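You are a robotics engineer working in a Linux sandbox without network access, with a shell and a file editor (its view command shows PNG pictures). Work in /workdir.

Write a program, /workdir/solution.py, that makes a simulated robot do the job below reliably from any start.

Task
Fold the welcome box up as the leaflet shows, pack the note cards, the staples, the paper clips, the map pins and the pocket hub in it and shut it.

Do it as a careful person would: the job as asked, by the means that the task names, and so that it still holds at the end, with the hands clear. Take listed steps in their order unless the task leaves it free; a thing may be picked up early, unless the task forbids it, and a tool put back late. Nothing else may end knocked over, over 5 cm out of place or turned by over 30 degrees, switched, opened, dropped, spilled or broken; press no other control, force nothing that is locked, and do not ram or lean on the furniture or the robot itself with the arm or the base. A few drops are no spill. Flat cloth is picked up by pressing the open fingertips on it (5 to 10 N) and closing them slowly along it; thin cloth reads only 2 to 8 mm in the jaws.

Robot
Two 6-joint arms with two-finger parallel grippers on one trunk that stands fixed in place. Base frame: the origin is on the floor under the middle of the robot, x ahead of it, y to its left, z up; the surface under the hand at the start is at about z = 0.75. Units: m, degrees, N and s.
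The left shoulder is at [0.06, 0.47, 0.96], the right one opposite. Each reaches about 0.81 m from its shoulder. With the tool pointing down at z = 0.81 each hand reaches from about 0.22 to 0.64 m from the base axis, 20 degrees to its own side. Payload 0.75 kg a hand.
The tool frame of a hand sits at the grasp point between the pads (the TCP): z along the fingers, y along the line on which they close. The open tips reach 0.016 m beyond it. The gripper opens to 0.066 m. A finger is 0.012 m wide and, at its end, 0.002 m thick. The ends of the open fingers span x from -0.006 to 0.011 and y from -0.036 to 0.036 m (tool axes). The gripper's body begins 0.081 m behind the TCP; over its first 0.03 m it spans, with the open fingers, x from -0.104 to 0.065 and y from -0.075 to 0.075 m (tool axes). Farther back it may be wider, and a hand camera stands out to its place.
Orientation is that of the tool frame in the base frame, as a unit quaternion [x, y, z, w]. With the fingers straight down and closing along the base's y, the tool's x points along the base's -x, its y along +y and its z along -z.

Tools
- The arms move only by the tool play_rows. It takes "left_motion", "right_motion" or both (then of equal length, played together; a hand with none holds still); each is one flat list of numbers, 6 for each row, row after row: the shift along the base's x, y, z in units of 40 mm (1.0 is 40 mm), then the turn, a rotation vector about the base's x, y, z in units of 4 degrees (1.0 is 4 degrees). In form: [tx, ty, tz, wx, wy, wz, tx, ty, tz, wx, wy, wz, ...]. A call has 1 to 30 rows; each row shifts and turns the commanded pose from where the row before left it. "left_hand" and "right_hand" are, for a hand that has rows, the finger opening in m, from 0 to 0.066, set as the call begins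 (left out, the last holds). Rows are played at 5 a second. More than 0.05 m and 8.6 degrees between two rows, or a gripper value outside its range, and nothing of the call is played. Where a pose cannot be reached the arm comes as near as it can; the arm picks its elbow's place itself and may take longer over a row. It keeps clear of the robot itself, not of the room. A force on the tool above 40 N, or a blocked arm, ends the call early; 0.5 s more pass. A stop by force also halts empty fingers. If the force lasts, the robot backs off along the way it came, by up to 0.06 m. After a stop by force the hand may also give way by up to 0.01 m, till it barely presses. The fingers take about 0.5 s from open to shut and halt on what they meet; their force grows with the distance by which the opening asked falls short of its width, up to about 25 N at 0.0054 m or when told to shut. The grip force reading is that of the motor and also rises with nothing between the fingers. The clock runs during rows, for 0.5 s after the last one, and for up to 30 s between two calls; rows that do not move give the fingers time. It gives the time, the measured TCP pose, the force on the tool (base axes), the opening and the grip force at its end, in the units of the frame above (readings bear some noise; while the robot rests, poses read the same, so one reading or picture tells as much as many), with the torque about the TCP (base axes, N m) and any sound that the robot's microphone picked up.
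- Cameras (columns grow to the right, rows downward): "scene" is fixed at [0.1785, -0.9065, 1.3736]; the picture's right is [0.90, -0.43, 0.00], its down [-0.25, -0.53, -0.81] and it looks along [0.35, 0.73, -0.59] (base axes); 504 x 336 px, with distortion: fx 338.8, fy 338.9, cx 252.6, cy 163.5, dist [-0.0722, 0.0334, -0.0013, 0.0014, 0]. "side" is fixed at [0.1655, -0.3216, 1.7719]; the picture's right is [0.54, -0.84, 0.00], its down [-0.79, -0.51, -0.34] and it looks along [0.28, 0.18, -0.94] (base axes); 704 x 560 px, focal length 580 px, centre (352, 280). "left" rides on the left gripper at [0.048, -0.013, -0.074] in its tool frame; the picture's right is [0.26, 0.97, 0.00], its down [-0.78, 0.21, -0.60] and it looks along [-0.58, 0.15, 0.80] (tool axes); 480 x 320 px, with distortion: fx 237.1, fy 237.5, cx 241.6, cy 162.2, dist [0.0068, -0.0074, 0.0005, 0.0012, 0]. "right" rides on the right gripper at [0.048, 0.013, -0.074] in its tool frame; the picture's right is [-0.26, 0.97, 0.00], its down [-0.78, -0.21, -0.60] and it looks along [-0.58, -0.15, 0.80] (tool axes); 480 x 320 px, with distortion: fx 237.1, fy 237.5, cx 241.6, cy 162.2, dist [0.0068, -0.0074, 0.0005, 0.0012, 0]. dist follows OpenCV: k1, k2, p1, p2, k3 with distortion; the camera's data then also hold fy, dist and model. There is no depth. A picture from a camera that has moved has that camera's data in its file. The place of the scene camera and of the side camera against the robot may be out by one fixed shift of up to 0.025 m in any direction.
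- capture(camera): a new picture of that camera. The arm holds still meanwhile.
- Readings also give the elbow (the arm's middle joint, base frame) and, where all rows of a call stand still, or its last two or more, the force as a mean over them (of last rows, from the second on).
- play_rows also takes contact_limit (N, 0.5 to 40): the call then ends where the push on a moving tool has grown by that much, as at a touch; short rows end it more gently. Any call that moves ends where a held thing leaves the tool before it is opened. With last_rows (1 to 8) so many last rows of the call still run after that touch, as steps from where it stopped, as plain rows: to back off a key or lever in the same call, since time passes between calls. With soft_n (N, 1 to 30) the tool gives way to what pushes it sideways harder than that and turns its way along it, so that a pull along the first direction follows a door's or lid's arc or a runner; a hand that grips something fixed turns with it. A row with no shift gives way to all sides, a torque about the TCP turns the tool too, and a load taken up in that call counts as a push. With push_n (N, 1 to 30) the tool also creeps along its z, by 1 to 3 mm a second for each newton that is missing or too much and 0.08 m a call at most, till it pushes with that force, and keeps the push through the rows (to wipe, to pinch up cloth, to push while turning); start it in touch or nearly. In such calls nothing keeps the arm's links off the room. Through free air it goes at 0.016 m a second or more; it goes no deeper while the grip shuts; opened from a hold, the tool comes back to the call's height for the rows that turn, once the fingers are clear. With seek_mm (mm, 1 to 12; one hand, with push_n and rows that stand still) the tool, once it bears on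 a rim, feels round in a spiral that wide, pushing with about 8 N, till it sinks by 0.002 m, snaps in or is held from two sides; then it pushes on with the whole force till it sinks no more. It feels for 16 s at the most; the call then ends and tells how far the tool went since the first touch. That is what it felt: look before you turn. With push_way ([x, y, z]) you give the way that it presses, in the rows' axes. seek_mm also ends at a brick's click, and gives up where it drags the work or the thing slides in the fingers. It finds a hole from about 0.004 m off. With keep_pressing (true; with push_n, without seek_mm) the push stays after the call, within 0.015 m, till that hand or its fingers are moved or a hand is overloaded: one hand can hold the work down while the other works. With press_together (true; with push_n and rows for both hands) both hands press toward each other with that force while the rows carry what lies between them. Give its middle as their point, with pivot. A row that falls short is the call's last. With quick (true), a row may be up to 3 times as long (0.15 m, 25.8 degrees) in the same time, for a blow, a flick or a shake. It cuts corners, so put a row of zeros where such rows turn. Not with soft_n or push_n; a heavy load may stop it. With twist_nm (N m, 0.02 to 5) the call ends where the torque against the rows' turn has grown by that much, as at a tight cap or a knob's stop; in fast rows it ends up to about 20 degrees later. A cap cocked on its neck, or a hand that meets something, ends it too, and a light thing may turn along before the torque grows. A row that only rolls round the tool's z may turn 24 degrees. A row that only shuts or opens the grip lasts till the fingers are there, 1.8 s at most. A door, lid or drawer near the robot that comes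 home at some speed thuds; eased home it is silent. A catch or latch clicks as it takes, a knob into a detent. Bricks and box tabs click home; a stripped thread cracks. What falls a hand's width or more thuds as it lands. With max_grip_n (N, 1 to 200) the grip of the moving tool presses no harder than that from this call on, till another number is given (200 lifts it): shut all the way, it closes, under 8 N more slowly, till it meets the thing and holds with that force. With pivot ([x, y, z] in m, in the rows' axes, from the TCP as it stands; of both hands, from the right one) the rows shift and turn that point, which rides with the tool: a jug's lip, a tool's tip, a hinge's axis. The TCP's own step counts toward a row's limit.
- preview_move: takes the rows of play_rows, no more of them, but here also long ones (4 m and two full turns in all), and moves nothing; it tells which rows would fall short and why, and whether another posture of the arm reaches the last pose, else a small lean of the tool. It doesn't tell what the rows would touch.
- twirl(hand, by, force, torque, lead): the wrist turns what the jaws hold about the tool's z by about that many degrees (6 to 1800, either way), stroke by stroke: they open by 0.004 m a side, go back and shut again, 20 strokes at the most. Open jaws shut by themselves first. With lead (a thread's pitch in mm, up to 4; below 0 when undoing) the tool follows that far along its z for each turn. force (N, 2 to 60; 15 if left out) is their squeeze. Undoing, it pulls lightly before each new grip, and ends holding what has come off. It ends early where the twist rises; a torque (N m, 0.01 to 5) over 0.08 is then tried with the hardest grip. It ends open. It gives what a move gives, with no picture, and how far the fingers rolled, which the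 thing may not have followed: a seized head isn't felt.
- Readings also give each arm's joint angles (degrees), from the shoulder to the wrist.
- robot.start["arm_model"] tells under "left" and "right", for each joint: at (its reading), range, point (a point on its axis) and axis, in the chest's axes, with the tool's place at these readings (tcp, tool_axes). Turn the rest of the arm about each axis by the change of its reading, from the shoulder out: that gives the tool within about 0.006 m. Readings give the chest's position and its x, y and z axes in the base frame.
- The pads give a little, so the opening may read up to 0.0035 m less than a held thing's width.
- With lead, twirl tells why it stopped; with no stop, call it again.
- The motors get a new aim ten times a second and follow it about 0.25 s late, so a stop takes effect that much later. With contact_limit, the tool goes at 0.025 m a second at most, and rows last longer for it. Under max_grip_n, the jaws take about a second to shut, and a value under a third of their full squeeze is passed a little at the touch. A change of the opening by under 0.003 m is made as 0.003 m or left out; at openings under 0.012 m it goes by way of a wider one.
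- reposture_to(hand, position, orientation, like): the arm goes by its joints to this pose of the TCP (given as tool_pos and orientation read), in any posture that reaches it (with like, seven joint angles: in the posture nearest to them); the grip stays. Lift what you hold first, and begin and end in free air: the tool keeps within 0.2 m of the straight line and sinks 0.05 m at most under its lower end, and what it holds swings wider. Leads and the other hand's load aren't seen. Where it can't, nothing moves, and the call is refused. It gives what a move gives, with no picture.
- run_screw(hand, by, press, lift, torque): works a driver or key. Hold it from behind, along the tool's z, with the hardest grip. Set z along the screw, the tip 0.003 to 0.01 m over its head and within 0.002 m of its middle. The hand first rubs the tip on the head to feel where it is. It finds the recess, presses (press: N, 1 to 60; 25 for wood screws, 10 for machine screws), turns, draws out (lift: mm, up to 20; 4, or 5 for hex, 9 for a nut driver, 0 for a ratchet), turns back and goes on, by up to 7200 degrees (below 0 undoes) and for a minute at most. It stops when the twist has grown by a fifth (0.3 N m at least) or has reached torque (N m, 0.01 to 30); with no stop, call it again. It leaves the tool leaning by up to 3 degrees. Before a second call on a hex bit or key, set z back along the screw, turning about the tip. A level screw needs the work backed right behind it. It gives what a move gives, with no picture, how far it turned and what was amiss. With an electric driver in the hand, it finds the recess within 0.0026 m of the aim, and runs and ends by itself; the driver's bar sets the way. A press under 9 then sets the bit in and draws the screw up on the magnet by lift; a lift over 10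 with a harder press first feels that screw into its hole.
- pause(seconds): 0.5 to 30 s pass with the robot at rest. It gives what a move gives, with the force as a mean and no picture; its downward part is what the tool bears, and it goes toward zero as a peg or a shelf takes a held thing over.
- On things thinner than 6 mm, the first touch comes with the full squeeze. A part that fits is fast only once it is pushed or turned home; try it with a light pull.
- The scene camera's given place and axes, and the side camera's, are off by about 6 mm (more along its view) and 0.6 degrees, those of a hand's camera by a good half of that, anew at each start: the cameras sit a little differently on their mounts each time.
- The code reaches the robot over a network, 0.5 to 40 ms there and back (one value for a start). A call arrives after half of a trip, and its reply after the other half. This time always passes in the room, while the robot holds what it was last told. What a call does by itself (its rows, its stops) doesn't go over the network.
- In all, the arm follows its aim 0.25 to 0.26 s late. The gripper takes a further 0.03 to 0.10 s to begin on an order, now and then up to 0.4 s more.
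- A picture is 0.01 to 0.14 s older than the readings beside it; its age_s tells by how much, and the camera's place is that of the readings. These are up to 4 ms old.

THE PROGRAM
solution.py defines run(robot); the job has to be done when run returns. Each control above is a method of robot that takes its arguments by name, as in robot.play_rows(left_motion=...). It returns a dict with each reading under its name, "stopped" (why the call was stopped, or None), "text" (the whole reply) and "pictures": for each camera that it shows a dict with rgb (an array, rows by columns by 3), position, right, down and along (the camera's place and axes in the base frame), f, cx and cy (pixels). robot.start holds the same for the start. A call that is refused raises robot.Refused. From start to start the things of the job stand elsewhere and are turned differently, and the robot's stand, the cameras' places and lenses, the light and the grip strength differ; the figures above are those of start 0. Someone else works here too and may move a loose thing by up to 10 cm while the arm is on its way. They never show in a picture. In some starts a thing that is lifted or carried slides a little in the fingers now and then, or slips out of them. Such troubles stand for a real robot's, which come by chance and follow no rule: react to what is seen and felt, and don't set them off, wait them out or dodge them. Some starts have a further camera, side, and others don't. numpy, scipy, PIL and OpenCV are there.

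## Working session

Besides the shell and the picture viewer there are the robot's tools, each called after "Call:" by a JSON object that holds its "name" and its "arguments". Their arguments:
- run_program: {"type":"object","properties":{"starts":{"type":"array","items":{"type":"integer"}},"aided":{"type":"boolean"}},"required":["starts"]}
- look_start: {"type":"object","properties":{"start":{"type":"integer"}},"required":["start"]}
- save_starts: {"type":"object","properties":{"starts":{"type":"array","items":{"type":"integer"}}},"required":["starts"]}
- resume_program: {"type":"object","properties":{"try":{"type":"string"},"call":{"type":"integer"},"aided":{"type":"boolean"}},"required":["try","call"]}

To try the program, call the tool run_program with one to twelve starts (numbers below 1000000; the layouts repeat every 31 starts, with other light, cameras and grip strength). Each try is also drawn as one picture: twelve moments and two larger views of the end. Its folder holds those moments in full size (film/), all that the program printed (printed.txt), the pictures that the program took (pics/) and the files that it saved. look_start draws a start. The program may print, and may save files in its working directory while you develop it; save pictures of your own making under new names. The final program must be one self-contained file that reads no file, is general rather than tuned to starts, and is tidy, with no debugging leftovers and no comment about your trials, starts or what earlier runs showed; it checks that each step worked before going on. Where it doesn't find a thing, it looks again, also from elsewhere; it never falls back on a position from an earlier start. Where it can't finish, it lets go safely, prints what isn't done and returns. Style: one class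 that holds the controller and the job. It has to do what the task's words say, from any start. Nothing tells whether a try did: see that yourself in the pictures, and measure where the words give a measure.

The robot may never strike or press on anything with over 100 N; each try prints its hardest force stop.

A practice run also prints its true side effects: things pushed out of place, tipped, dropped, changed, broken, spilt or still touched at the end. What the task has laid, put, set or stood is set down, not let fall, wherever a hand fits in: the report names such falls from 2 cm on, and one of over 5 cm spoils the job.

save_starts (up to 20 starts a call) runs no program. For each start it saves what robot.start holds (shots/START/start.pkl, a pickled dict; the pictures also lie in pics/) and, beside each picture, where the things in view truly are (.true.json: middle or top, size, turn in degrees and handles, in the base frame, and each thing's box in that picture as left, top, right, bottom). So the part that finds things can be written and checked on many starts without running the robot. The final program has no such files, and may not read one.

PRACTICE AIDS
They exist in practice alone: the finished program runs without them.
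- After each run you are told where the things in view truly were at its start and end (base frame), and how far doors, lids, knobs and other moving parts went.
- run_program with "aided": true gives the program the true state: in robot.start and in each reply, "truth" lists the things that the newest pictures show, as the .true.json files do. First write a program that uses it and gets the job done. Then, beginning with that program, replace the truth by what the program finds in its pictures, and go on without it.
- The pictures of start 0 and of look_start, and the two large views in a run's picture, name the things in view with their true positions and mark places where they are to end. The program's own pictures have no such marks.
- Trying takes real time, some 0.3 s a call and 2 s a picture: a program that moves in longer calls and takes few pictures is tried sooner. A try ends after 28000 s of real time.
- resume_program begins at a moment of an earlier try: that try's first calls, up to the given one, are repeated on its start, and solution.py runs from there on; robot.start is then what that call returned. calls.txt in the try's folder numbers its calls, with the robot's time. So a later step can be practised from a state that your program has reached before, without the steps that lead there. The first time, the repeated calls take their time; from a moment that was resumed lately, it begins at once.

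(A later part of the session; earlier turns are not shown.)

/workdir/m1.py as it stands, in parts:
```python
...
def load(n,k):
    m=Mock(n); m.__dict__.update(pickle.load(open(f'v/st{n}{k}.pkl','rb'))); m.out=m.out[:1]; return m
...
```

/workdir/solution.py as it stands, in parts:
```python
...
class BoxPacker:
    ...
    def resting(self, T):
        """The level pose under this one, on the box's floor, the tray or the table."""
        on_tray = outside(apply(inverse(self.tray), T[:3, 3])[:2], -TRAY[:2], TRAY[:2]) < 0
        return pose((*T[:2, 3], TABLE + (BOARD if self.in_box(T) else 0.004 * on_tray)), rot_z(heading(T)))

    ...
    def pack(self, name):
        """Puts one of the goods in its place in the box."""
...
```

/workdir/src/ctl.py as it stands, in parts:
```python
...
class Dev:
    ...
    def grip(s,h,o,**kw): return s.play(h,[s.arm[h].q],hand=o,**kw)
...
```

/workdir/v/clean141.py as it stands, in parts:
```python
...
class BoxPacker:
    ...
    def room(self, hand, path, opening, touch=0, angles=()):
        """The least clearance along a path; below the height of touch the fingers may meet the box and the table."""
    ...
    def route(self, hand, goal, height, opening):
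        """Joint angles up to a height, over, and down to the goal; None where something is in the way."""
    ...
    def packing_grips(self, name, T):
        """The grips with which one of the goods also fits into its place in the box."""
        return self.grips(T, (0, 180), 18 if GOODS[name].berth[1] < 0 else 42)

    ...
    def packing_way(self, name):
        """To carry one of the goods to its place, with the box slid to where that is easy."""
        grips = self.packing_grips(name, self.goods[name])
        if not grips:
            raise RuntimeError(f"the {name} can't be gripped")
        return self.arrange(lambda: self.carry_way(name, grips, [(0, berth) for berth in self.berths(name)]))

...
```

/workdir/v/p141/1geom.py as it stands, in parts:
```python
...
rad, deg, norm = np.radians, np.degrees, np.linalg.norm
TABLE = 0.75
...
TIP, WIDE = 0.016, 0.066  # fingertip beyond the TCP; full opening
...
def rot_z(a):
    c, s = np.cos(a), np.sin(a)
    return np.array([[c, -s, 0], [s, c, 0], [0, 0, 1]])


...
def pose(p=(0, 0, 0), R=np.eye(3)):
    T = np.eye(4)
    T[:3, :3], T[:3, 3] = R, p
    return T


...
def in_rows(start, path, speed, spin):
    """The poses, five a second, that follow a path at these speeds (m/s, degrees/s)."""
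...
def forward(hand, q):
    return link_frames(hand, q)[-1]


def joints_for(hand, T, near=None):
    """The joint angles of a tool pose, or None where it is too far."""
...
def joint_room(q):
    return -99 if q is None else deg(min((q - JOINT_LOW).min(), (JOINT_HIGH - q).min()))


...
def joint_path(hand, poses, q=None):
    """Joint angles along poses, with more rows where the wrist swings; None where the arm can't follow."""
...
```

```bash
cd /workdir; sed -n 9,124p p/4job.py; sed -n 152,284p p/2arm.py; cat m1.py; sed -n 135,170p p/3see.py; sed -n 213,228p p/3see.py; ls runs/141_start411 runs/141_start411/pics | head -30 | tr '\n' ' '
```

```text
    def arrange(self, plan):
        """Slides the box, in one or two moves, to the nearest place where the plan finds a good way; gives that way."""
        rim = on_panels(pose(), self.angle, EDGES.panel[::3], EDGES.middle[::3])
        search = partial(self.search_places, rim)
        for slack in (0, 8, 16, 24, 32):
            found = search(plan, slack, 1.8) or search(plan, slack, 0.7)
            if found and found.place is self.place:
                self.make_room(found.way.hand, found.way.path)
                return found.way
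            if not found and (far := search(plan, slack, 1, False)):
                found = search(lambda: self.free_to(far.place, rim) and self.shift_way(far.place), 24, 1.8)
            if not found or found.place is self.place:
                break
            self.shift_box(found.place)
        raise Trouble("there is no place where the hands get at the box")

    def box_room(self, place, rim):
        """How far the box stays from the furniture and the table's edge at a place."""
        return min(self.furniture_room(apply(place, rim), TABLE + 0.02) - 0.01,
                   self.table_room(apply(place, [(0, -0.08, 0), (0, 0.08, 0)])).min() - 0.045)

    def free_to(self, place, rim):
        """Tells whether the box is no more cramped on the direct way to a place than where it is."""
        least = min(0, self.box_room(self.place, rim)) - 0.003
        return all(self.box_room(blend(self.place, place, s), rim) >= least for s in (0.5, 0.25, 0.75, 0.12, 0.37, 0.63, 0.88))

    def search_places(self, rim, plan, slack, stride, direct=True):
        """Tries the places that the box can be slid to, nearest first, skipping those within a stride of a bad one."""
        here, turns = self.place, rad(range(-176, 177, 8) if self.handles() else range(-24, 25, 8))
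        moves = np.array(list(product(np.arange(-16, 17) * 0.015, np.arange(-13, 14) * 0.03, turns)))
        costs = 3 * moves.any(1) + norm(moves * SHIFT_COST, axis=1) + 15 * (abs(here[1, 3] + moves[:, 1]) - abs(here[1, 3]))
        least, skip, found, best = min(0, self.box_room(here, rim)), np.zeros(len(moves), bool), None, 2 * POOR
        for i in (i for i in np.argsort(costs) if not skip[i]):
            (x, y, turn), stays = moves[i], not moves[i].any()
            if GOOD - slack - costs[i] <= best:
                break
            place = here if stays else pose((x, y, 0)) @ here @ pose(R=rot_z(turn))
            if (room := self.box_room(place, rim)) < least - 0.03:
                skip |= abs(moves - moves[i]) @ (1, 1, 0.3) < least - room
            if room < least or direct and not self.free_to(place, rim):
                continue
            cost = 0 if stays else costs[i] + 300 * max(0, -room)
            self.place, self.bar = place, max(POOR, best + cost - 4)
            way = plan()
            self.place, self.bar = here, POOR
            if not way or direct and not stays and not self.shift_way(place):
                skip |= norm((moves - moves[i]) * SHIFT_COST, axis=1) < stride
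            elif (score := min(way.score + slack * stays, GOOD - slack) - cost) > best:
                found, best = Rec(place=place, way=way), score
            else:
                skip |= norm((moves - moves[i]) * SHIFT_COST, axis=1) < 0.6 * stride
        return found

    def handles(self):
        """The sides that stand well enough to be gripped."""
        return [name for name in ("left side", "right side") if self.angle[name] > 75]

    def shift_way(self, goal):
        """To take a standing side near its top, or else to press on the blank, and to slide the box to a place."""
        if self.handles():
            grips = [tip_at(self.crease(name, 0, True), (0.022, 0, 0), axes((-1, lean, -0.1), (0, 0, side)))
                     for name, side, lean in product(self.handles(), (1, -1), (0, -0.5, 0.5))]
            ways = [Rec(hand=hand, grip=grip, cost=20 + 20 * grip[2, 2]) for hand, grip in product(SHOULDER, grips)]
        else:  # the farther off its middle the blank is dragged, the more it turns
            middle, move = np.array([0, 0.055, BOARD]), inverse(self.place) @ goal
            slide = apply(move, middle) - middle
            point = middle + 0.045 * heading(move) * np.cross(slide, (0, 0, 1)) / (slide @ slide + 1e-6)
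            ways = [Rec(hand=hand, grip=leaning(hand, apply(self.place, point + (x, 0, 0.0001 * tilt)), tilt), cost=0.1 * tilt + 150 * abs(x))
                    for hand, tilt, x in product(SHOULDER, (0, 20, 35), (0, 0.06, -0.06)) if (abs(point - middle + (x, 0, 0)) < (0.065, 0.19, 1)).all()]
        return self.best(ways, lambda way, s: blend(self.place, goal, s) @ inverse(self.place) @ way.grip, np.linspace([0], 1, 9), 0.03)

    def shift_box(self, goal):
        way = self.shift_way(goal)
        if not way:
            raise Trouble("neither hand can slide the box")
        hand = way.hand
        self.park(OTHER[hand])
        self.travel(hand, pose((0, 0, 0.04)) @ way.grip, opening=0.03 if self.handles() else WIDE, max_grip_n=200)
        self.move(hand, way.grip, speed=0.05)
        if self.handles():
            self.stay(hand, opening=0)
            self.move(hand, *way.poses[1:], speed=0.07, spin=18)
            self.stay(hand, opening=0.024)
        else:
            self.press(hand, 10)
            self.move(hand, *way.poses[1:], speed=0.05, force=3.3 * unit((way.poses[-1] - way.grip)[:3, 3]) - (0, 0, 10))
            self.stay(hand, 2, force=(0, 0, -10))
        self.place = goal
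        self.let_go(hand, 0.045)
        self.look(hand)

    def holds_at(self, points):
        """The ways in which a hand could hold the box down at one of these points of it."""
        return [Rec(hand=hand, down=leaning(hand, point + (0, 0, 0.008 * np.sin(rad(tilt))), tilt, 0, swing), cost=0.05 * tilt + 0.4 * i)
                for hand, (i, point), tilt, swing in product(SHOULDER, enumerate(apply(self.place, points)), (10, 28, 38, 46, 54), (0, -30, 30, -60, 60))]

    @staticmethod
    def over(hold, height):
        return pose((0, 0, height)) @ hold.down

    def hold_down(self, hold, newtons):
        self.travel(hold.hand, self.over(hold, 0.02), opening=0.02, max_grip_n=200)
        self.move(hold.hand, hold.down, speed=0.04)
        self.press(hold.hand, newtons)

    def let_go(self, hand, height=0.08):
        """Takes the load off the fingertips without dragging them, and lifts them."""
        start = self.aim(hand)
        inward = unit((SHOULDER[hand] - start[:3, 3]) * (1, 1, 0))
        for lift in ((0, 0, height), (0, 0, height) + 0.3 * height * inward, (0, 0, 0.025), (0, 0, 0.012)):
            poses = [pose((0, 0, z)) @ start for z in (0.0005, 0.001, 0.0015, 0.002, 0.003, 0.006, 0.012) if self.arm[hand].force.any()]
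            if joint_path(hand, in_rows(start, poses + [pose(lift) @ start], 0.1, 30), self.arm[hand].q):
                break
        self.move(hand, *poses, pose(lift) @ start, force=(0, 0, 0))

    # ------------------------------------------------------------------ folding
    def room(self, hand, path, opening, touch=0, angles=()):
        """The least clearance along a path; below the height of touch the fingers may meet the box and the table."""
        parts = [arm_points(hand, q, opening) for q in path[::max(1, len(path) // 10)] + path[-1:]]
        fingers, body = (np.vstack(part) for part in zip(*parts))
        whole = np.vstack([fingers, body])
        loose = np.vstack([fingers[fingers[:, 2] > touch], body])
        gaps = [self.furniture_room(whole), loose[:, 2].min() - TABLE - 0.002,
                np.maximum(self.table_room(fingers) - 0.005, 3 * (fingers[:, 2] - TABLE - 0.006)).min()]
        if self.place is not None:
            for name, frame in panel_frames(self.place, self.angle | dict(angles)).items():
                gaps.append(outside(apply(inverse(frame), loose), *PANELS[name].extent).min() - 0.005)
        return np.nanmin(gaps)

    def apart(self, hand, path, opening):
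        """How near a path comes to the other arm."""
        other = self.arm[OTHER[hand]]
        return cKDTree(self.cloud(OTHER[hand], [other.q], other.opening)).query(self.cloud(hand, path, opening))[0].min()

    @staticmethod
    def cloud(hand, path, opening):
        return np.vstack([np.vstack(arm_points(hand, q, opening)) for q in path[::max(1, len(path) // 6)] + path[-1:]])

    def furniture_room(self, points, under=0):
        """How far points stay from the stand (low ones pass under it), the shoulders, the tray and the table's back."""
        x, y, z = points.T
        gaps = [np.maximum(x - np.where(z < under, 0.08, 0.193), z - 0.86),
                np.maximum(np.hypot(x - 0.06, abs(y) - 0.47) - 0.11, abs(z - 0.97) - 0.12),
                np.minimum(np.interp(y, *self.far_limit) - x, y + 0.7) + 0.7 * (z - TABLE)]
        if self.tray is not None:
            gaps += [outside(apply(inverse(self.tray), points), -size - (0, 0, 1), size) for size in (TRAY + (0.004, 0.004, 0), TRAY + (-0.015, -0.015, 0.017))]
        return np.min(gaps)

    def table_room(self, points):
        """How far points lie behind the table's near edge."""
        return points[:, 0] - np.interp(points[:, 1], *self.near_limit)

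    def route(self, hand, goal, height, opening):
        """Joint angles up to a height, over, and down to the goal; None where something is in the way."""
        def raised(T):
            return pose((0, 0, max(0, height - T[2, 3]))) @ T

        start = self.aim(hand)
        up = joint_path(hand, in_rows(start, [raised(start)], 0.15, 30), self.arm[hand].q) or [self.arm[hand].q]
        approaches = (joint_path(hand, in_rows(goal, [goal, T], 0.12, 30)) for T in (raised(goal), goal @ pose((0, 0, -0.06)), goal))
        down = next(filter(None, approaches), None)
        if down is None:
            return None
        change = down[-1] - up[-1]
        n = 1 + int(max(deg(np.abs(change[[0, 3, 4, 5]]).sum() + abs(change[1] + change[2])) / 7.5,
                        deg(np.abs(change[:3]).max()) / 3.5))
        over = [up[-1] + change * i / n for i in range(n + 1)]
        lifted = [joints_for(hand, raised(forward(hand, q)), q) for q in over]
        if all(joint_room(q) > 2 and q[4] > rad(7) for q in lifted):
            over = lifted
        least = min(0, self.room(hand, up[-1:], opening), self.room(hand, down[-1:], opening))
        near = min(0.04, self.apart(hand, [up[0], down[0]], opening)) - 0.012
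        if self.room(hand, over, opening) >= least - 1e-4 and all(self.apart(hand, part, opening) > near for part in (up, over, over[1:], down)):
            return up, over, down[::-1]

    def travel(self, hand, goal, height=0.84, detour=True, **options):
        """Goes over everything to a pose; if need be, the other arm and then this one are parked first."""
        opening, q = options.get("opening", self.arm[hand].opening), joints_for(hand, goal)
        if q is None:
            raise Trouble(f"the {hand} arm doesn't reach that far")
        for gap in (0.05, 0.2):
            with suppress(Trouble):
                self.make_room(hand, np.linspace(self.arm[hand].q, q, 6).tolist(), gap)
            if route := next(filter(None, (self.route(hand, goal, height + more, opening) for more in (0, 0.04, 0.08, 0.14, 0.2))), None):
                break
        else:
            if not detour:
                raise Trouble(f"the {hand} arm finds no way")
            self.park(hand)
            return self.travel(hand, goal, height, False, **options)
        up, over, down = route
        self.play(hand, up + over[1:-1] + down[:1], **options)
        self.true_up(hand)
        if np.abs(down[-1] - down[0]).max() > 1e-3:
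            self.play(hand, down)
            self.true_up(hand)

    def park(self, hand):
        goal = leaning(hand, SHOULDER[hand] * (1, 0.9, 1) + (0.27, 0, 0), 10)
        if norm(goal - self.aim(hand)) > 0.02:
            self.travel(hand, goal, 0.9, False)

    def make_room(self, hand, path, gap=0.05):
        """Parks the other arm if it is idle and near this path."""
        other = self.arm[OTHER[hand]]
        if self.apart(hand, path[1:], WIDE) < gap and not other.force.any() and not other.busy:
            self.arm[hand].busy = True
            try:
                self.park(OTHER[hand])
            finally:
                self.arm[hand].busy = False

    def rated(self, ways, pose_of, steps, opening, touch, angles, spread):
        """The ways that their arms follow with ease and room, best first, down to a spread of scores."""
        for way in ways:
            way.score = -way.cost
            for step in (steps[-1], steps[0], steps[len(steps) // 2]):
                if way.score > self.bar:
                    way.score = min(way.score, ease(joints_for(way.hand, pose_of(way, *step))) - way.cost)
        found, bar = [], self.bar
        for way in sorted(ways, key=lambda way: -way.score):
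            if way.score <= bar:
                break
            way.poses = [pose_of(way, *step) for step in steps]
            way.path = joint_path(way.hand, in_rows(way.poses[0], way.poses, 0.2, 40))
            if way.path:
                way.score = min(map(ease, way.path)) - way.cost - 0.5 * np.abs(np.diff(way.path, axis=0)).sum()
                way.score += tightness(self.room(way.hand, way.path, opening, touch, angles)) if way.score > bar else 0
                if way.score > bar:
                    way.cloud, bar = self.cloud(way.hand, way.path, opening), max(bar, way.score - spread)
                    found.append(way)
        return sorted(found, key=lambda way: -way.score)

    def best(self, ways, pose_of, steps, opening, holds=(), moves=(), touch=np.inf):
        """The best way or None; with holds, also the one for the other hand while panels move to these angles."""
        ways = self.rated(ways, pose_of, steps, opening, touch, dict.fromkeys(moves, np.nan), 8 if holds else 0)
        if not ways or not holds:
            return ways[0] if ways else None
        holds = self.rated([hold for hold in holds if any(way.hand != hold.hand for way in ways)], self.over,
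                           [[0.006], [0]], 0.02, holds[0].down[2, 3] + 0.002, moves, 12)
        found, bar = None, self.bar
        for way, hold in product(ways, holds):
            score = min(way.score, hold.score)
            if hold.hand != way.hand and score > bar:
                score += tightness(cKDTree(hold.cloud).query(way.cloud, distance_upper_bound=0.05)[0].min() - 0.04)
                if score > bar:
                    found, bar = Rec(**vars(way) | dict(hold=hold, score=score)), score
        return found

from mock import *
import copy
Mock.survey=lambda s:None
Mock.measure_lid=lambda s:[s.peer(h,apply(s.place,(0,0,0.05)),0.3,SHOULDER[h]) for h in SHOULDER] and 90
def p(s,*a):
    if a[0]=='TROUBLE': s.out.append('/'.join(f.name for f in traceback.extract_tb(a[1].__traceback__)[1:])); save(s,'F'); raise a[1]
    if a[0]=='NOT DONE': s.out.append('FAIL '+str(a[1])[:25])
def save(s,k): pickle.dump({a:v for a,v in s.__dict__.items() if a not in('robot','reading') and not callable(v)},open(f'v/st{s.out[0].split(":")[0]}{k}.pkl','wb'))
def load(n,k):
    m=Mock(n); m.__dict__.update(pickle.load(open(f'v/st{n}{k}.pkl','rb'))); m.out=m.out[:1]; return m
def mark(s,w): k=w.split()[2][:3].upper(); s.out.append('|'+k[0]); save(s,k)
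Mock.p=p; Mock.mark=mark
if __name__=='__main__': main(lambda d:d.work())
    def map_table(self, views):
        """Finds the table's near edge and the tray: what is dark from everywhere isn't the table's top."""
        cell, low = 0.004, np.array([0.1, -0.7])
        points = grid(low, (0.85, 0.7), cell)
        around = apply(self.place, grid((-0.13, -0.16), (0.13, 0.3), 0.01, 0))
        lights, ys = [], np.linspace(-0.6, 0.3, 90)
        for view in views:
            white = view.rgb.min(2)
            level = max(np.percentile(np.nan_to_num(sample(white, project(view, around))), 88), np.percentile(white, 88))
            lights.append(sample(white, project(view, points)) / level)
        light, lights = np.fmax.reduce(lights), np.float32(lights)
        steps = np.clip(np.log((lights[:, 2:] + 0.01) / (lights[:, :-2] + 0.01)), -0.1, 0.15) * (np.minimum(lights[:, 2:], lights[:, :-2]) > 0.3)
        steps = np.nansum(steps, 0)  # only an edge at the table's height is at one place in all views
        steps -= gaussian_filter1d(steps, 3, axis=0)
        steps *= outside(apply(inverse(self.place), points[1:-1]), (-0.15, -0.16, -1), (0.15, 0.29, 1)) > 0.005

        def rise(line):
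            return np.nansum(sample(steps, np.dstack([ys - low[1], np.polyval(line, ys) - low[0] - cell]) / cell))

        self.near_limit = ys, np.polyval(max(product(np.arange(-0.2, 0.22, 0.005), np.arange(0.08, self.place[0, 3] - 0.05, 0.002)), key=rise), ys)
        self.light = steps, rise
        dark = np.float32(light < 0.65) * (points[..., 0] > np.interp(points[..., 1], *self.near_limit))
        spots, window = [], grid((-0.2, -0.2), (0.201, 0.201), cell, 0)
        for turn in rad(range(0, 180, 2)):
            gap = outside(window @ rot_z(turn), -TRAY, TRAY)
            match = cv2.filter2D(dark, -1, np.float32(np.clip(-gap / 0.006, -1, 1) * (gap < 0.02)))
            match = cv2.blur(match, (5, 5)) * (norm(points - self.place[:3, 3], axis=2) < 0.5) * (points[..., 0] < 0.62)
            spots.append((match.max(), pose(points.reshape(-1, 3)[match.argmax()], rot_z(turn))))
        self.tray = max(spots, key=lambda spot: spot[0])[1]
        self.light += light,

        # The table is known to be free as far back as the blank and the tray lie.
        blank = apply(self.place, grid((-0.149, -0.16), (0.15, 0.3), 0.0149, 0)).reshape(-1, 3)
        taken = np.vstack([blank, apply(self.tray, grid(-TRAY[:2] - 0.03, TRAY[:2] + 0.03, 0.01, 0)).reshape(-1, 3)])
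        self.far_limit = ys, [np.max(taken[:, 0] + 0.03 - 0.6 * abs(taken[:, 1] - y), initial=max(0.555, x + 0.33)) for y, x in zip(*self.near_limit)]

    def look(self, hand, *names, states=({},)):
        """Finds the box again, its state and how the named panels stand; in doubt, from a second side too."""
        frames = panel_frames(self.place, self.angle)
        target = np.mean([apply(frames[name], np.mean(PANELS[name].extent, 0)) for name in ("floor", *names[:1])], 0)
        above = apply(self.crease(names[0], 0, True), (0.04 if "ear" in names[0] else 0.17, 0, 0)) if names else target
        view = self.sight(hand, target, above, names, states)
        self.place = view.place
        if view.vague or names and face_on(view, view.angles, names[0]):
            toward = partial(bearing, view, view.angles, names[0])
            eyes = [(hand, (forward(hand, q) @ SIGHT)[:3, 3]) for hand in SHOULDER for q in self.viewpoints(hand, target, (0.3, 0.36))]
            hand, eye = min(eyes, key=lambda eye: toward(eye[1]) @ toward())
            with suppress(Trouble):
                slanted = self.sight(hand, target, eye, names, states, view)
                view.angles |= {name: slanted.angles[name] for name in names}
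        self.angle = view.angles
        return view
runs/141_start411: calls.txt film film.png pics printed.txt solution.py  runs/141_start411/pics: 000_left.json 000_left.png 000_right.json 000_right.png 000_scene.json 000_scene.png 000_side.json 000_side.png 006_scene.json 006_scene.png 010_left.json 010_left.png 013_left.json 013_left.png 015_left.json 015_left.png 018_left.json 018_left.png 020_left.json 020_left.png 023_left.json 
```

```bash
cd /workdir; cat mk; ./mk; cat > m9.py <<'E'
from m1 import *
def setup(seed):
    m=load(8,'PAP'); r=np.random.default_rng(seed)
    g=pose((*r.normal(0,0.006,2),0)) if seed else pose()
    m.place=g@pose((0.308,-0.164,TABLE),rot_z(rad(179)))
    m.tray=g@pose((0.376,0.091,TABLE),rot_z(rad(-7)))
    m.angle.update({'back wall':37.4,'lid':0,'lid flap':59.6})
    m.goods={k:m.resting(g@pose((x,y,0),rot_z(rad(t)))) for k,(x,y,t) in {'note cards':(.381,.206,-15),'staples':(.257,-.144,88),'paper clips':(.364,-.137,90),'map pins':(.253,-.207,89),'pocket hub':(.361,.022,74)}.items()}
    return m
def one(seed):
    m=setup(seed); t=time.time()
    try:
        for k in ('note cards','pocket hub'): m.pack(k)
    except Trouble as e: m.out.append('FAIL '+str(e)+' '+'/'.join(f'{f.name}:{f.lineno}' for f in traceback.extract_tb(e.__traceback__)[1:]))
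    return ' '.join(m.out)+f' cpu{time.time()-t:.0f}'
if __name__=='__main__':
    from multiprocessing import Pool
    cv2.setNumThreads(1)
    for r in Pool(2).imap(one,range(8)): print(r,flush=True)
E
OMP_NUM_THREADS=1 timeout 500 python3 m9.py; grep -n "import" lib.py; grep -n "TRAY\b *=\|GOOD\b.*=\|POOR" p/1geom.py; sed -n '/^def ease/,/^def /p;/^def tightness/,/^def /p' p/1geom.py; cp solution.py v/devsol.py
```

```text
#!/bin/sh
cd /workdir; cat p/[0-9]*.py p/dev.py p/x.py > solution.py; python3 -m py_compile solution.py
8:(52,-32,163) l18 ards38/0 FAIL the left arm finds no way pack:1250/_carry:71/carry:1161/travel:225/travel:223 cpu1
8:(52,-32,163) l17 ards38/0 FAIL the left arm finds no way pack:1250/_carry:71/carry:1161/travel:225/travel:223 cpu1
8:(52,-32,163) l19 ards38/0 r2  hub10/0 cpu1
8:(52,-32,163) l24 ards38/7 r2  hub10/0 cpu2
8:(52,-32,163) l17 ards38/0 FAIL the left arm finds no way pack:1250/_carry:71/carry:1161/travel:225/travel:223 cpu1
8:(52,-32,163) l19 ards38/0 r2  hub10/0 cpu1
8:(52,-32,163) l16 ards38/0 FAIL the left arm finds no way pack:1250/_carry:71/carry:1161/travel:225/travel:223 cpu0
8:(52,-32,163) l17 ards38/0 FAIL the left arm finds no way pack:1250/_carry:71/carry:1161/travel:225/travel:223 cpu1
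1:import glob,pickle,json,time,sys
22:TRAY = np.array([0.085, 0.15, 0.008])  # half width, half length, height
38:GOOD, POOR = -6, -45  # scores of a way that needs no bettering, and of a useless one
def ease(q):
    """Scores a posture: zero where it is well clear of the joints' limits and of a straight wrist or elbow."""
    if q is None:
        return -np.inf
    elbow, roll, wrist = deg(q[2:5])
    return (min(0, joint_room(q) - 15) + 0.3 * min(0, elbow - 55) + min(0, 95 - abs(roll))
            + 0.5 * min(0, wrist - 20) + 3 * min(0, wrist - 13) - 0.5 * abs(q[5]))


def tightness(room):
def tightness(room):
    """Scores a clearance: zero where it is ample."""
    return 2000 * min(0, room - 0.005) if room > -0.004 else -np.inf


def joint_path(hand, poses, q=None):
```

```bash
cd /workdir; cp v/clean141.py solution.py; head -8 lib.py
```

```text
import glob,pickle,json,time,sys
for f in sorted(glob.glob('/workdir/p/1*.py')): exec(open(f).read())
exec(''.join(open(f).read() for f in sorted(glob.glob('/workdir/p/[2-9]*.py'))))
np.set_printoptions(precision=4,suppress=True,linewidth=200)
FLAT={n:0.0 for n in PANELS}
def things(n):
    return {t['name'].replace('welcome box ',''):t for c in ('left','right','side','scene') for f in glob.glob(f'/workdir/shots/{n}/pics/000_{c}.true.json') for t in json.load(open(f))['things']}
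def truebox(tr,fresh=None):
```

```bash
cd /workdir; cat > t73.py <<'E'
from m9 import *
for seed in (0,1,2):
    m=setup(seed); k='note cards'
    way=m.packing_way(k); h=way.hand; T=m.goods[k]
    print('grips',[(g.hand[0],round(deg(g.grip[0,2])),round(deg(g.grip[1,2])),round(g.grip[1,1]),round(g.cost,1)) for g in m.packing_grips(k,T)])
    print('score',way.score,deg(way.path[0]).round(),deg(way.path[-1]).round())
    for aside, back in ((0.016, 0.07), (0, 0.07), (0, 0.055), (-0.01, 0.045)):
        q = joints_for(h, T @ way.grip @ pose((aside, 0, -back))); goal=forward(h,q)
        print(aside,back,deg(q).round(),round(joint_room(q),1),round(m.room(h,[q],WIDE),4),[m.route(h,goal,0.84+more,WIDE) is not None for more in (0,.04,.08,.14,.2)],
          [joint_path(h,in_rows(goal,[goal,X],0.12,30)) is not None for X in (pose((0,0,max(0,.84-goal[2,3])))@goal,goal@pose((0,0,-.06)),goal)],goal[2,3].round(3))
    goal=way.poses[0]; print('p0',[m.route(h,goal,0.84+more,WIDE) is not None for more in (0,.04,.08,.14,.2)])
E
OMP_NUM_THREADS=1 python3 t73.py; sed -n '/^def joint_path/,/^def /p;/^def joint_room/,/^def /p' p/1geom.py
```

```text
grips [('l', 0, 0, 1, np.float64(0.1)), ('l', 0, 10, 1, np.float64(4.2)), ('l', 0, -10, 1, np.float64(4.0)), ('l', -10, 0, 1, np.float64(0.4)), ('l', -10, 10, 1, np.float64(4.5)), ('l', -10, -10, 1, np.float64(4.3)), ('l', 10, 0, 1, np.float64(0.5)), ('l', 10, 10, 1, np.float64(4.5)), ('l', 10, -10, 1, np.float64(4.4)), ('l', -18, 0, 1, np.float64(0.6)), ('l', -18, 9, 1, np.float64(4.7)), ('l', -18, -9, 1, np.float64(4.6)), ('l', 18, 0, 1, np.float64(0.8)), ('l', 18, 9, 1, np.float64(4.9)), ('l', 18, -9, 1, np.float64(6.3)), ('l', -29, 0, 1, np.float64(1.0)), ('l', -29, 9, 1, np.float64(5.0)), ('l', -29, -9, 1, np.float64(4.9)), ('l', 29, 0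, 1, np.float64(2.8)), ('l', 29, 9, 1, np.float64(5.4)), ('l', -38, 0, 1, np.float64(2.7)), ('l', -38, 7, 1, np.float64(8.0)), ('l', -38, -7, 1, np.float64(5.7)), ('l', 38, 7, 1, np.float64(9.4)), ('l', 0, 0, -1, np.float64(0.8)), ('l', 0, -10, -1, np.float64(11.8)), ('l', 0, 10, -1, np.float64(4.8)), ('l', 10, 0, -1, np.float64(1.1)), ('l', 10, -10, -1, np.float64(10.2)), ('l', 10, 10, -1, np.float64(5.0)), ('l', -10, 0, -1, np.float64(1.2)), ('l', -10, -10, -1, np.float64(12.8)), ('l', -10, 10, -1, np.float64(5.1)), ('l', 18, 0, -1, np.float64(1.2)), ('l', 18, -9, -1, np.float64(8.0)), ('l', 18, 9, -1, np.float64(5.2)), ('l', -18, 0, -1, np.float64(2.7)), ('l', -18, -9, -1, np.float64(13.3)), ('l', -18, 9, -1, np.float64(5.3)), ('l', 29, 0, -1, np.float64(2.6)), ('l', 29, 9, -1, np.float64(5.3)), ('l', -29, 0, -1, np.float64(4.0)), ('l', -29, -9, -1, np.float64(13.7)), ('l', -29, 9, -1, np.float64(5.7)), ('l', 38, 7, -1, np.float64(9.7)), ('l', -38, 0, -1, np.float64(4.5)), ('l', -38, -7, -1, np.float64(13.6)), ('l', -38, 7, -1, np.float64(8.0))]
score -17.79849542704478 [-34.  52.  65. -13. 103. 163.] [-64.  62.  52. -35.  32.  52.]
0.016 0.07 [-32.  68.  32. -13. 120. 161.] 2.0 0.024 [False, False, False, False, False] [False, False, False] 0.816
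0 0.07 [-32.  62.  42. -13. 116. 161.] 7.8 0.0347 [True, True, True, True, True] [True, False, True] 0.827
0 0.055 [-32.  60.  48. -12. 112. 162.] 9.9 0.0236 [True, True, True, True, True] [True, False, True] 0.816
-0.01 0.045 [-33.  57.  55. -12. 108. 163.] 12.4 0.0228 [True, True, True, True, True] [True, False, True] 0.815
p0 [True, True, True, True, True]
grips [('l', 0, 0, 1, np.float64(0.1)), ('l', 0, 10, 1, np.float64(4.2)), ('l', 0, -10, 1, np.float64(4.0)), ('l', -10, 0, 1, np.float64(0.4)), ('l', -10, 10, 1, np.float64(4.5)), ('l', -10, -10, 1, np.float64(4.3)), ('l', 10, 0, 1, np.float64(0.5)), ('l', 10, 10, 1, np.float64(4.5)), ('l', 10, -10, 1, np.float64(4.4)), ('l', -18, 0, 1, np.float64(0.6)), ('l', -18, 9, 1, np.float64(4.7)), ('l', -18, -9, 1, np.float64(4.6)), ('l', 18, 0, 1, np.float64(0.8)), ('l', 18, 9, 1, np.float64(4.8)), ('l', 18, -9, 1, np.float64(6.3)), ('l', -29, 0, 1, np.float64(1.0)), ('l', -29, 9, 1, np.float64(5.0)), ('l', -29, -9, 1, np.float64(4.9)), ('l', 29, 0, 1, np.float64(2.9)), ('l', 29, 9, 1, np.float64(5.4)), ('l', -38, 0, 1, np.float64(2.6)), ('l', -38, 7, 1, np.float64(7.8)), ('l', -38, -7, 1, np.float64(5.7)), ('l', 38, 7, 1, np.float64(10.3)), ('l', 0, 0, -1, np.float64(0.8)), ('l', 0, -10, -1, np.float64(12.3)), ('l', 0, 10, -1, np.float64(4.8)), ('l', 10, 0, -1, np.float64(1.1)), ('l', 10, -10, -1, np.float64(10.9)), ('l', 10, 10, -1, np.float64(5.0)), ('l', -10, 0, -1, np.float64(1.5)), ('l', -10, -10, -1, np.float64(13.2)), ('l', -10, 10, -1, np.float64(5.1)), ('l', 18, 0, -1, np.float64(1.2)), ('l', 18, -9, -1, np.float64(9.4)), ('l', 18, 9, -1, np.float64(5.2)), ('l', -18, 0, -1, np.float64(3.0)), ('l', -18, 9, -1, np.float64(5.3)), ('l', 29, 0, -1, np.float64(2.7)), ('l', 29, 9, -1, np.float64(5.3)), ('l', -29, 0, -1,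 np.float64(4.3)), ('l', -29, 9, -1, np.float64(5.7)), ('l', 38, 7, -1, np.float64(10.5)), ('l', -38, 0, -1, np.float64(4.8)), ('l', -38, -7, -1, np.float64(13.9)), ('l', -38, 7, -1, np.float64(7.9))]
score -16.673599501519462 [-33.  52.  66. -12. 103. 164.] [-63.  62.  54. -37.  31.  54.]
0.016 0.07 [-31.  68.  33. -12. 120. 162.] 2.4 0.024 [False, False, False, False, False] [False, False, False] 0.816
0 0.07 [-32.  62.  42. -12. 116. 162.] 8.1 0.0347 [True, True, True, True, True] [True, False, True] 0.827
0 0.055 [-32.  60.  49. -12. 112. 163.] 10.1 0.0236 [True, True, True, True, True] [True, False, True] 0.816
-0.01 0.045 [-32.  56.  56. -12. 108. 163.] 11.8 0.0228 [True, True, True, True, True] [True, False, True] 0.815
p0 [True, True, True, True, True]
grips [('l', 0, 0, 1, np.float64(0.1)), ('l', 0, 10, 1, np.float64(4.2)), ('l', 0, -10, 1, np.float64(4.0)), ('l', -10, 0, 1, np.float64(0.4)), ('l', -10, 10, 1, np.float64(4.5)), ('l', -10, -10, 1, np.float64(4.3)), ('l', 10, 0, 1, np.float64(0.5)), ('l', 10, 10, 1, np.float64(4.5)), ('l', 10, -10, 1, np.float64(4.4)), ('l', -18, 0, 1, np.float64(0.6)), ('l', -18, 9, 1, np.float64(4.7)), ('l', -18, -9, 1, np.float64(4.6)), ('l', 18, 0, 1, np.float64(0.8)), ('l', 18, 9, 1, np.float64(4.8)), ('l', 18, -9, 1, np.float64(6.2)), ('l', -29, 0, 1, np.float64(1.0)), ('l', -29, 9, 1, np.float64(5.0)), ('l', -29, -9, 1, np.float64(4.9)), ('l', 29, 0, 1, np.float64(2.7)), ('l', 29, 9, 1, np.float64(5.4)), ('l', -38, 0, 1, np.float64(3.1)), ('l', -38, 7, 1, np.float64(8.4)), ('l', -38, -7, 1, np.float64(6.0)), ('l', 38, 7, 1, np.float64(8.9)), ('l', 0, 0, -1, np.float64(0.8)), ('l', 0, -10, -1, np.float64(11.5)), ('l', 0, 10, -1, np.float64(4.8)), ('l', 10, 0, -1, np.float64(1.1)), ('l', 10, -10, -1, np.float64(9.9)), ('l', 10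, 10, -1, np.float64(5.0)), ('l', -10, 0, -1, np.float64(1.1)), ('l', -10, -10, -1, np.float64(12.6)), ('l', -10, 10, -1, np.float64(5.1)), ('l', 18, 0, -1, np.float64(1.2)), ('l', 18, -9, -1, np.float64(7.4)), ('l', 18, 9, -1, np.float64(5.2)), ('l', -18, 0, -1, np.float64(2.5)), ('l', -18, -9, -1, np.float64(13.1)), ('l', -18, 9, -1, np.float64(5.3)), ('l', 29, 0, -1, np.float64(2.5)), ('l', 29, 9, -1, np.float64(5.4)), ('l', -29, 0, -1, np.float64(3.8)), ('l', -29, -9, -1, np.float64(13.5)), ('l', -29, 9, -1, np.float64(5.7)), ('l', 38, 7, -1, np.float64(9.2)), ('l', -38, 0, -1, np.float64(4.3)), ('l', -38, -7, -1, np.float64(13.4)), ('l', -38, 7, -1, np.float64(8.4))]
score -19.04371935499126 [-34.  53.  64. -13. 103. 163.] [-64.  63.  50. -34.  33.  51.]
0.016 0.07 [-32.  69.  29. -13. 121. 160.] 0.6 0.024 [False, False, False, False, False] [False, False, False] 0.816
0 0.07 [-32.  63.  40. -13. 117. 161.] 6.8 0.0347 [True, True, True, True, True] [True, False, True] 0.827
0 0.055 [-33.  61.  46. -13. 113. 162.] 9.1 0.0236 [True, True, True, True, True] [True, False, True] 0.816
-0.01 0.045 [-33.  57.  54. -13. 109. 162.] 12.8 0.0228 [True, True, True, True, True] [True, False, True] 0.815
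p0 [True, True, True, True, True]
def joint_room(q):
    return -99 if q is None else deg(min((q - JOINT_LOW).min(), (JOINT_HIGH - q).min()))


def ease(q):
def joint_path(hand, poses, q=None):
    """Joint angles along poses, with more rows where the wrist swings; None where the arm can't follow."""
    path = []
    for T in poses:
        goals = [T]
        while goals:
            new = joints_for(hand, goals[-1], q)
            if joint_room(new) < 4 or new[4] < rad(7) or len(goals) > 4:
                return None
            if q is not None and np.abs(new - q).max() > rad(10):
                goals.append(blend(forward(hand, q), goals[-1], 0.5))
            else:
                q = new
                path.append(q)
                goals.pop()
    return path


def joint_torques(frames, link, point, force):
```

```bash
cd /workdir; grep -n "joint_room" p/[1-9]*.py; sed -n 4,45p p/3see.py; sed -n 6,24p p/2arm.py; cat runs/141_start411/pics/999_left.json | head -c 700; echo; sed -n '/^def view_of/,/^def /p' p/1*.py; grep -h "spot" runs/1[23]*/out.txt runs/140*/out.txt | wc -l; grep -h -A2 "^carry" runs/1[0-4]*/out.txt | grep -A2 "38\.\|-38\." | head -60
```

```text
p/1geom.py:203:def joint_room(q):
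p/1geom.py:212:    return (min(0, joint_room(q) - 15) + 0.3 * min(0, elbow - 55) + min(0, 95 - abs(roll))
p/1geom.py:228:            if joint_room(new) < 4 or new[4] < rad(7) or len(goals) > 4:
p/2arm.py:204:        if all(joint_room(q) > 2 and q[4] > rad(7) for q in lifted):
p/3see.py:28:            easy = joint_room(q) > 15 and q[4] > rad(20) and (abs(q[:4]) < rad([75, 90, 135, 110])).all()
p/7pack.py:70:            if joint_room(q) > 2 and self.room(way.hand, [q], WIDE) > -0.004:
    def snap(self, camera):
        """A new picture; one from a hand gets its true place, and the fingers are blanked out."""
        picture = self.call("capture", camera=camera)["pictures"][camera]
        if camera not in self.arm:  # the dark arms drop out where they stood elsewhere in the first picture
            return view_of(picture | {"rgb": np.maximum(picture["rgb"], self.robot.start["pictures"][camera]["rgb"])})
        view = self.arm[camera].view = view_of(picture)
        view.hand, view.q, view.read = camera, self.read_joints(camera), view.pose
        view.seat = inverse(self.read_pose(camera)) @ view.read
        points = hand_points(round(self.opening(camera), 3))[0]
        for side in (1, -1):
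            finger = apply(self.read_pose(camera), points[(side * points[:, 1] >= 0) & (points[:, 2] > -0.06)])
            cv2.fillConvexPoly(view.hidden, cv2.convexHull(np.int32(project(view, finger))), np.nan)
        view.shade, view.pose = view.shade + view.hidden, self.true_camera(view)
        return view

    def true_camera(self, view):
        arm = self.arm[view.hand]
        return arm.mount @ forward(view.hand, view.q + arm.offset) @ inverse(forward(view.hand, view.q)) @ view.read @ arm.eye

    def viewpoints(self, hand, target, distances, swings=(0,)):
        """Joint angles at which the hand's camera sees a point of the room past the fingers."""
        found = []
        for distance, tilt, swing, roll in product(distances, (-15, 5, 25, 40, 52), swings, range(-150, 151, 30)):
            q = joints_for(hand, leaning(hand, target, tilt, roll, swing) @ pose((0, 0, TIP - distance)) @ inverse(SIGHT))
            easy = joint_room(q) > 15 and q[4] > rad(20) and (abs(q[:4]) < rad([75, 90, 135, 110])).all()
            if easy and self.room(hand, [q], WIDE) > 0.025:
                found.append(q)
        return found

    def peer(self, hand, target, distance, above, tried=(), wanted=()):
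        """A picture of a point and the wanted ones, from as nearly above another as is easy, unlike the tried views."""
        def cost(q):
            arm, tool = self.arm[hand], forward(hand, q)
            hidden = np.isnan(sample(arm.view.hidden, project(arm.view, np.array([target, *wanted]), tool @ arm.view.seat)))
            return norm(q - arm.q) + 8 * norm((tool @ SIGHT)[:2, 3] - above[:2]) + 6 * hidden.mean()

        options = [q for q in self.viewpoints(hand, target, (distance, distance + 0.06)) if all(norm(q - view.q) > 0.8 for view in tried)]
        if not options:
            raise Trouble(f"the {hand} hand gets no new view")
        self.travel(hand, forward(hand, min(options, key=cost)), opening=WIDE, max_grip_n=200)
        return self.snap(hand)

    def __init__(self, robot):
        self.robot = robot
        self.reading = robot.start
        self.arm = {hand: Rec(mount=np.eye(4), offset=np.zeros(6), eye=np.eye(4), slack=np.zeros(6), lag=np.zeros(6),
                              force=np.zeros(3), opening=WIDE, busy=False, command=None, view=None, q=self.read_joints(hand))
                    for hand in SHOULDER}
        self.place = None  # the pose of the box's floor
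        self.angle = {name: 0.0 for name in PANELS}  # of each panel against its parent, in degrees
        self.bar = POOR  # the score that a way has to beat
        self.clicks = 0
        self.tray = None
        self.goods = {}  # their poses, as far as they are known
        self.size = {name: np.array(good.size) for name, good in GOODS.items()}  # as they lie
        self.set_down = set()
        self.near_limit = ([0], [0.2])  # the free part of the table: values of y, and x at each
        self.far_limit = ([0], [0.55])

    # ------------------------------------------------------------------ the arms

{"position": [0.5205, 0.1819, 0.8374], "right": [-0.0503, -0.9837, -0.1726], "down": [-0.2348, -0.1563, 0.9594], "along": [-0.9707, 0.0888, -0.2231], "f": 237.1, "cx": 241.6, "cy": 162.2, "fy": 237.5, "dist": [0.0068, -0.0074, 0.0005, 0.0012, 0], "model": "radial", "age_s": 0.053}
def view_of(picture):
    """A picture without distortion, with its camera and the logarithm of its brightness where that isn't black."""
    K = np.array([[picture["f"], 0, picture["cx"]], [0, picture.get("fy", picture["f"]), picture["cy"]], [0, 0, 1]])
    rgb = cv2.undistort(picture["rgb"], K, np.array(picture.get("dist", np.zeros(5)), float)).astype(np.float32)
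    grey = rgb @ np.float32([0.2, 0.35, 0.45])
    black = cv2.morphologyEx(np.uint8(cv2.blur(grey, (3, 3)) < 0.27 * np.percentile(grey, 85)), cv2.MORPH_OPEN, np.ones((7, 7)))
    shade = np.where(cv2.dilate(black, np.ones((5, 5))), np.nan, np.log(grey + 8))
    R = Rotation.from_matrix(np.c_[picture["right"], picture["down"], picture["along"]]).as_matrix()
    return Rec(rgb=rgb, shade=shade, hidden=np.zeros_like(grey), K=K, pose=pose(picture["position"], R))


def project(view, points, camera=None):
1441
carry left -16 [-38.   7.]
732 spot mp 0.81 3.8 1.7 -0.2 
736 TROUBLE the map pins slipped pack/pack/carry
--
carry left -9 [-38.   0.]
747 spot mp 0.80 2.4 1.1 0.8 
758 look l  49 0.68 err 1.8 0.5 -0.2 iw+3 rs-3 rfe-4 lfe-3 @ 0.325 -0.121 185 
--
carry left -9 [38.  0.]
822 spot ph 0.84 3.8 1.9 -0.2 
827 gave
--
carry left -9 [38.  0.]
839 spot ph 0.83 3.3 0.7 -0.2 
850 look l  56 0.73 err 2.2 1.0 0.1 iw+3 rs-3 rfe-4 lfe-3 @ 0.325 -0.092 200 
--
carry left -13 [-38.   0.]
785 spot mp 0.82 1.0 0.2 -0.4 
797 look l UNSURE 22 0.50 err 4.6 0.0 1.3 rfe-3 @ 0.364 -0.12 168 
--
carry left -25 [38.  7.]
879 spot ph 0.82 4.2 1.6 -0.4 
890 look l  46 0.71 err 1.3 2.1 0.0 rfe-3 lfe-4 @ 0.337 -0.118 184 
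--
carry left -6 [38.  0.]
925 spot mp 0.79 1.0 -0.5 0.1 
936 look l UNSURE 24 0.50 err -2.2 0.5 0.1 fw+49 wt+33 iw+27 @ 0.361 -0.108 176  fw=41
--
carry left -10 [38.  0.]
1006 spot ph 0.88 2.7 -2.0 0.1 
1017 look l UNSURE 30 0.59 err -2.0 0.1 -0.0 fw+48 wt+33 iw+27 @ 0.333 -0.082 184 
--
carry left -5 [-38.   0.]
770 spot mp 0.74 3.0 -3.3 -0.6 
781 look l  37 0.71 err 1.4 1.1 -0.1 wt-4 iw+5 rfe-4 lfe-3 @ 0.384 -0.083 184 
--
carry left -13 [-38.  -7.]
844 spot ph 0.84 4.3 -4.0 0.0 
855 look l  24 0.63 err 1.5 -1.2 0.6 wt-4 iw+5 rs-3 rfe-4 lfe-3 @ 0.357 -0.084 191 
--
carry left -12 [-38.  -7.]
950 spot nc 0.63 -0.4 -0.0 -0.3 
961 look l  33 0.62 err -0.2 0.4 -0.0 fw+40 wt+33 iw+27 rfe-3 @ 0.402 -0.059 180  fw=50 rfe=89 wt=57 rs=88 iw=63
--
carry left -7 [38.  0.]
855 spot mp 0.83 1.4 2.1 -0.4 
866 look l  30 0.62 err 3.1 0.8 -0.3 rs-3 rfe-3 lfe-3 @ 0.4 -0.08 167 
--
carry left -8 [38.  0.]
956 spot mp 0.78 0.3 0.6 0.1 
967 look l  40 0.69 err 0.7 -0.0 0.1 rfe-4 lfe-4 @ 0.365 -0.115 179 
--
carry left -11 [38.  0.]
1031 spot ph 0.87 -0.5 1.6 0.1 
1042 look l  26 0.63 err 0.4 -0.3 -0.2 rfe-4 @ 0.338 -0.09 187 
--
carry left -9 [-38.   0.]
891 spot mp 0.82 -2.9 -0.1 -0.6 
903 look l  50 0.73 err 0.6 -2.0 -0.1 wt+4 iw-4 rfe-4 @ 0.423 -0.035 154 
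--
```

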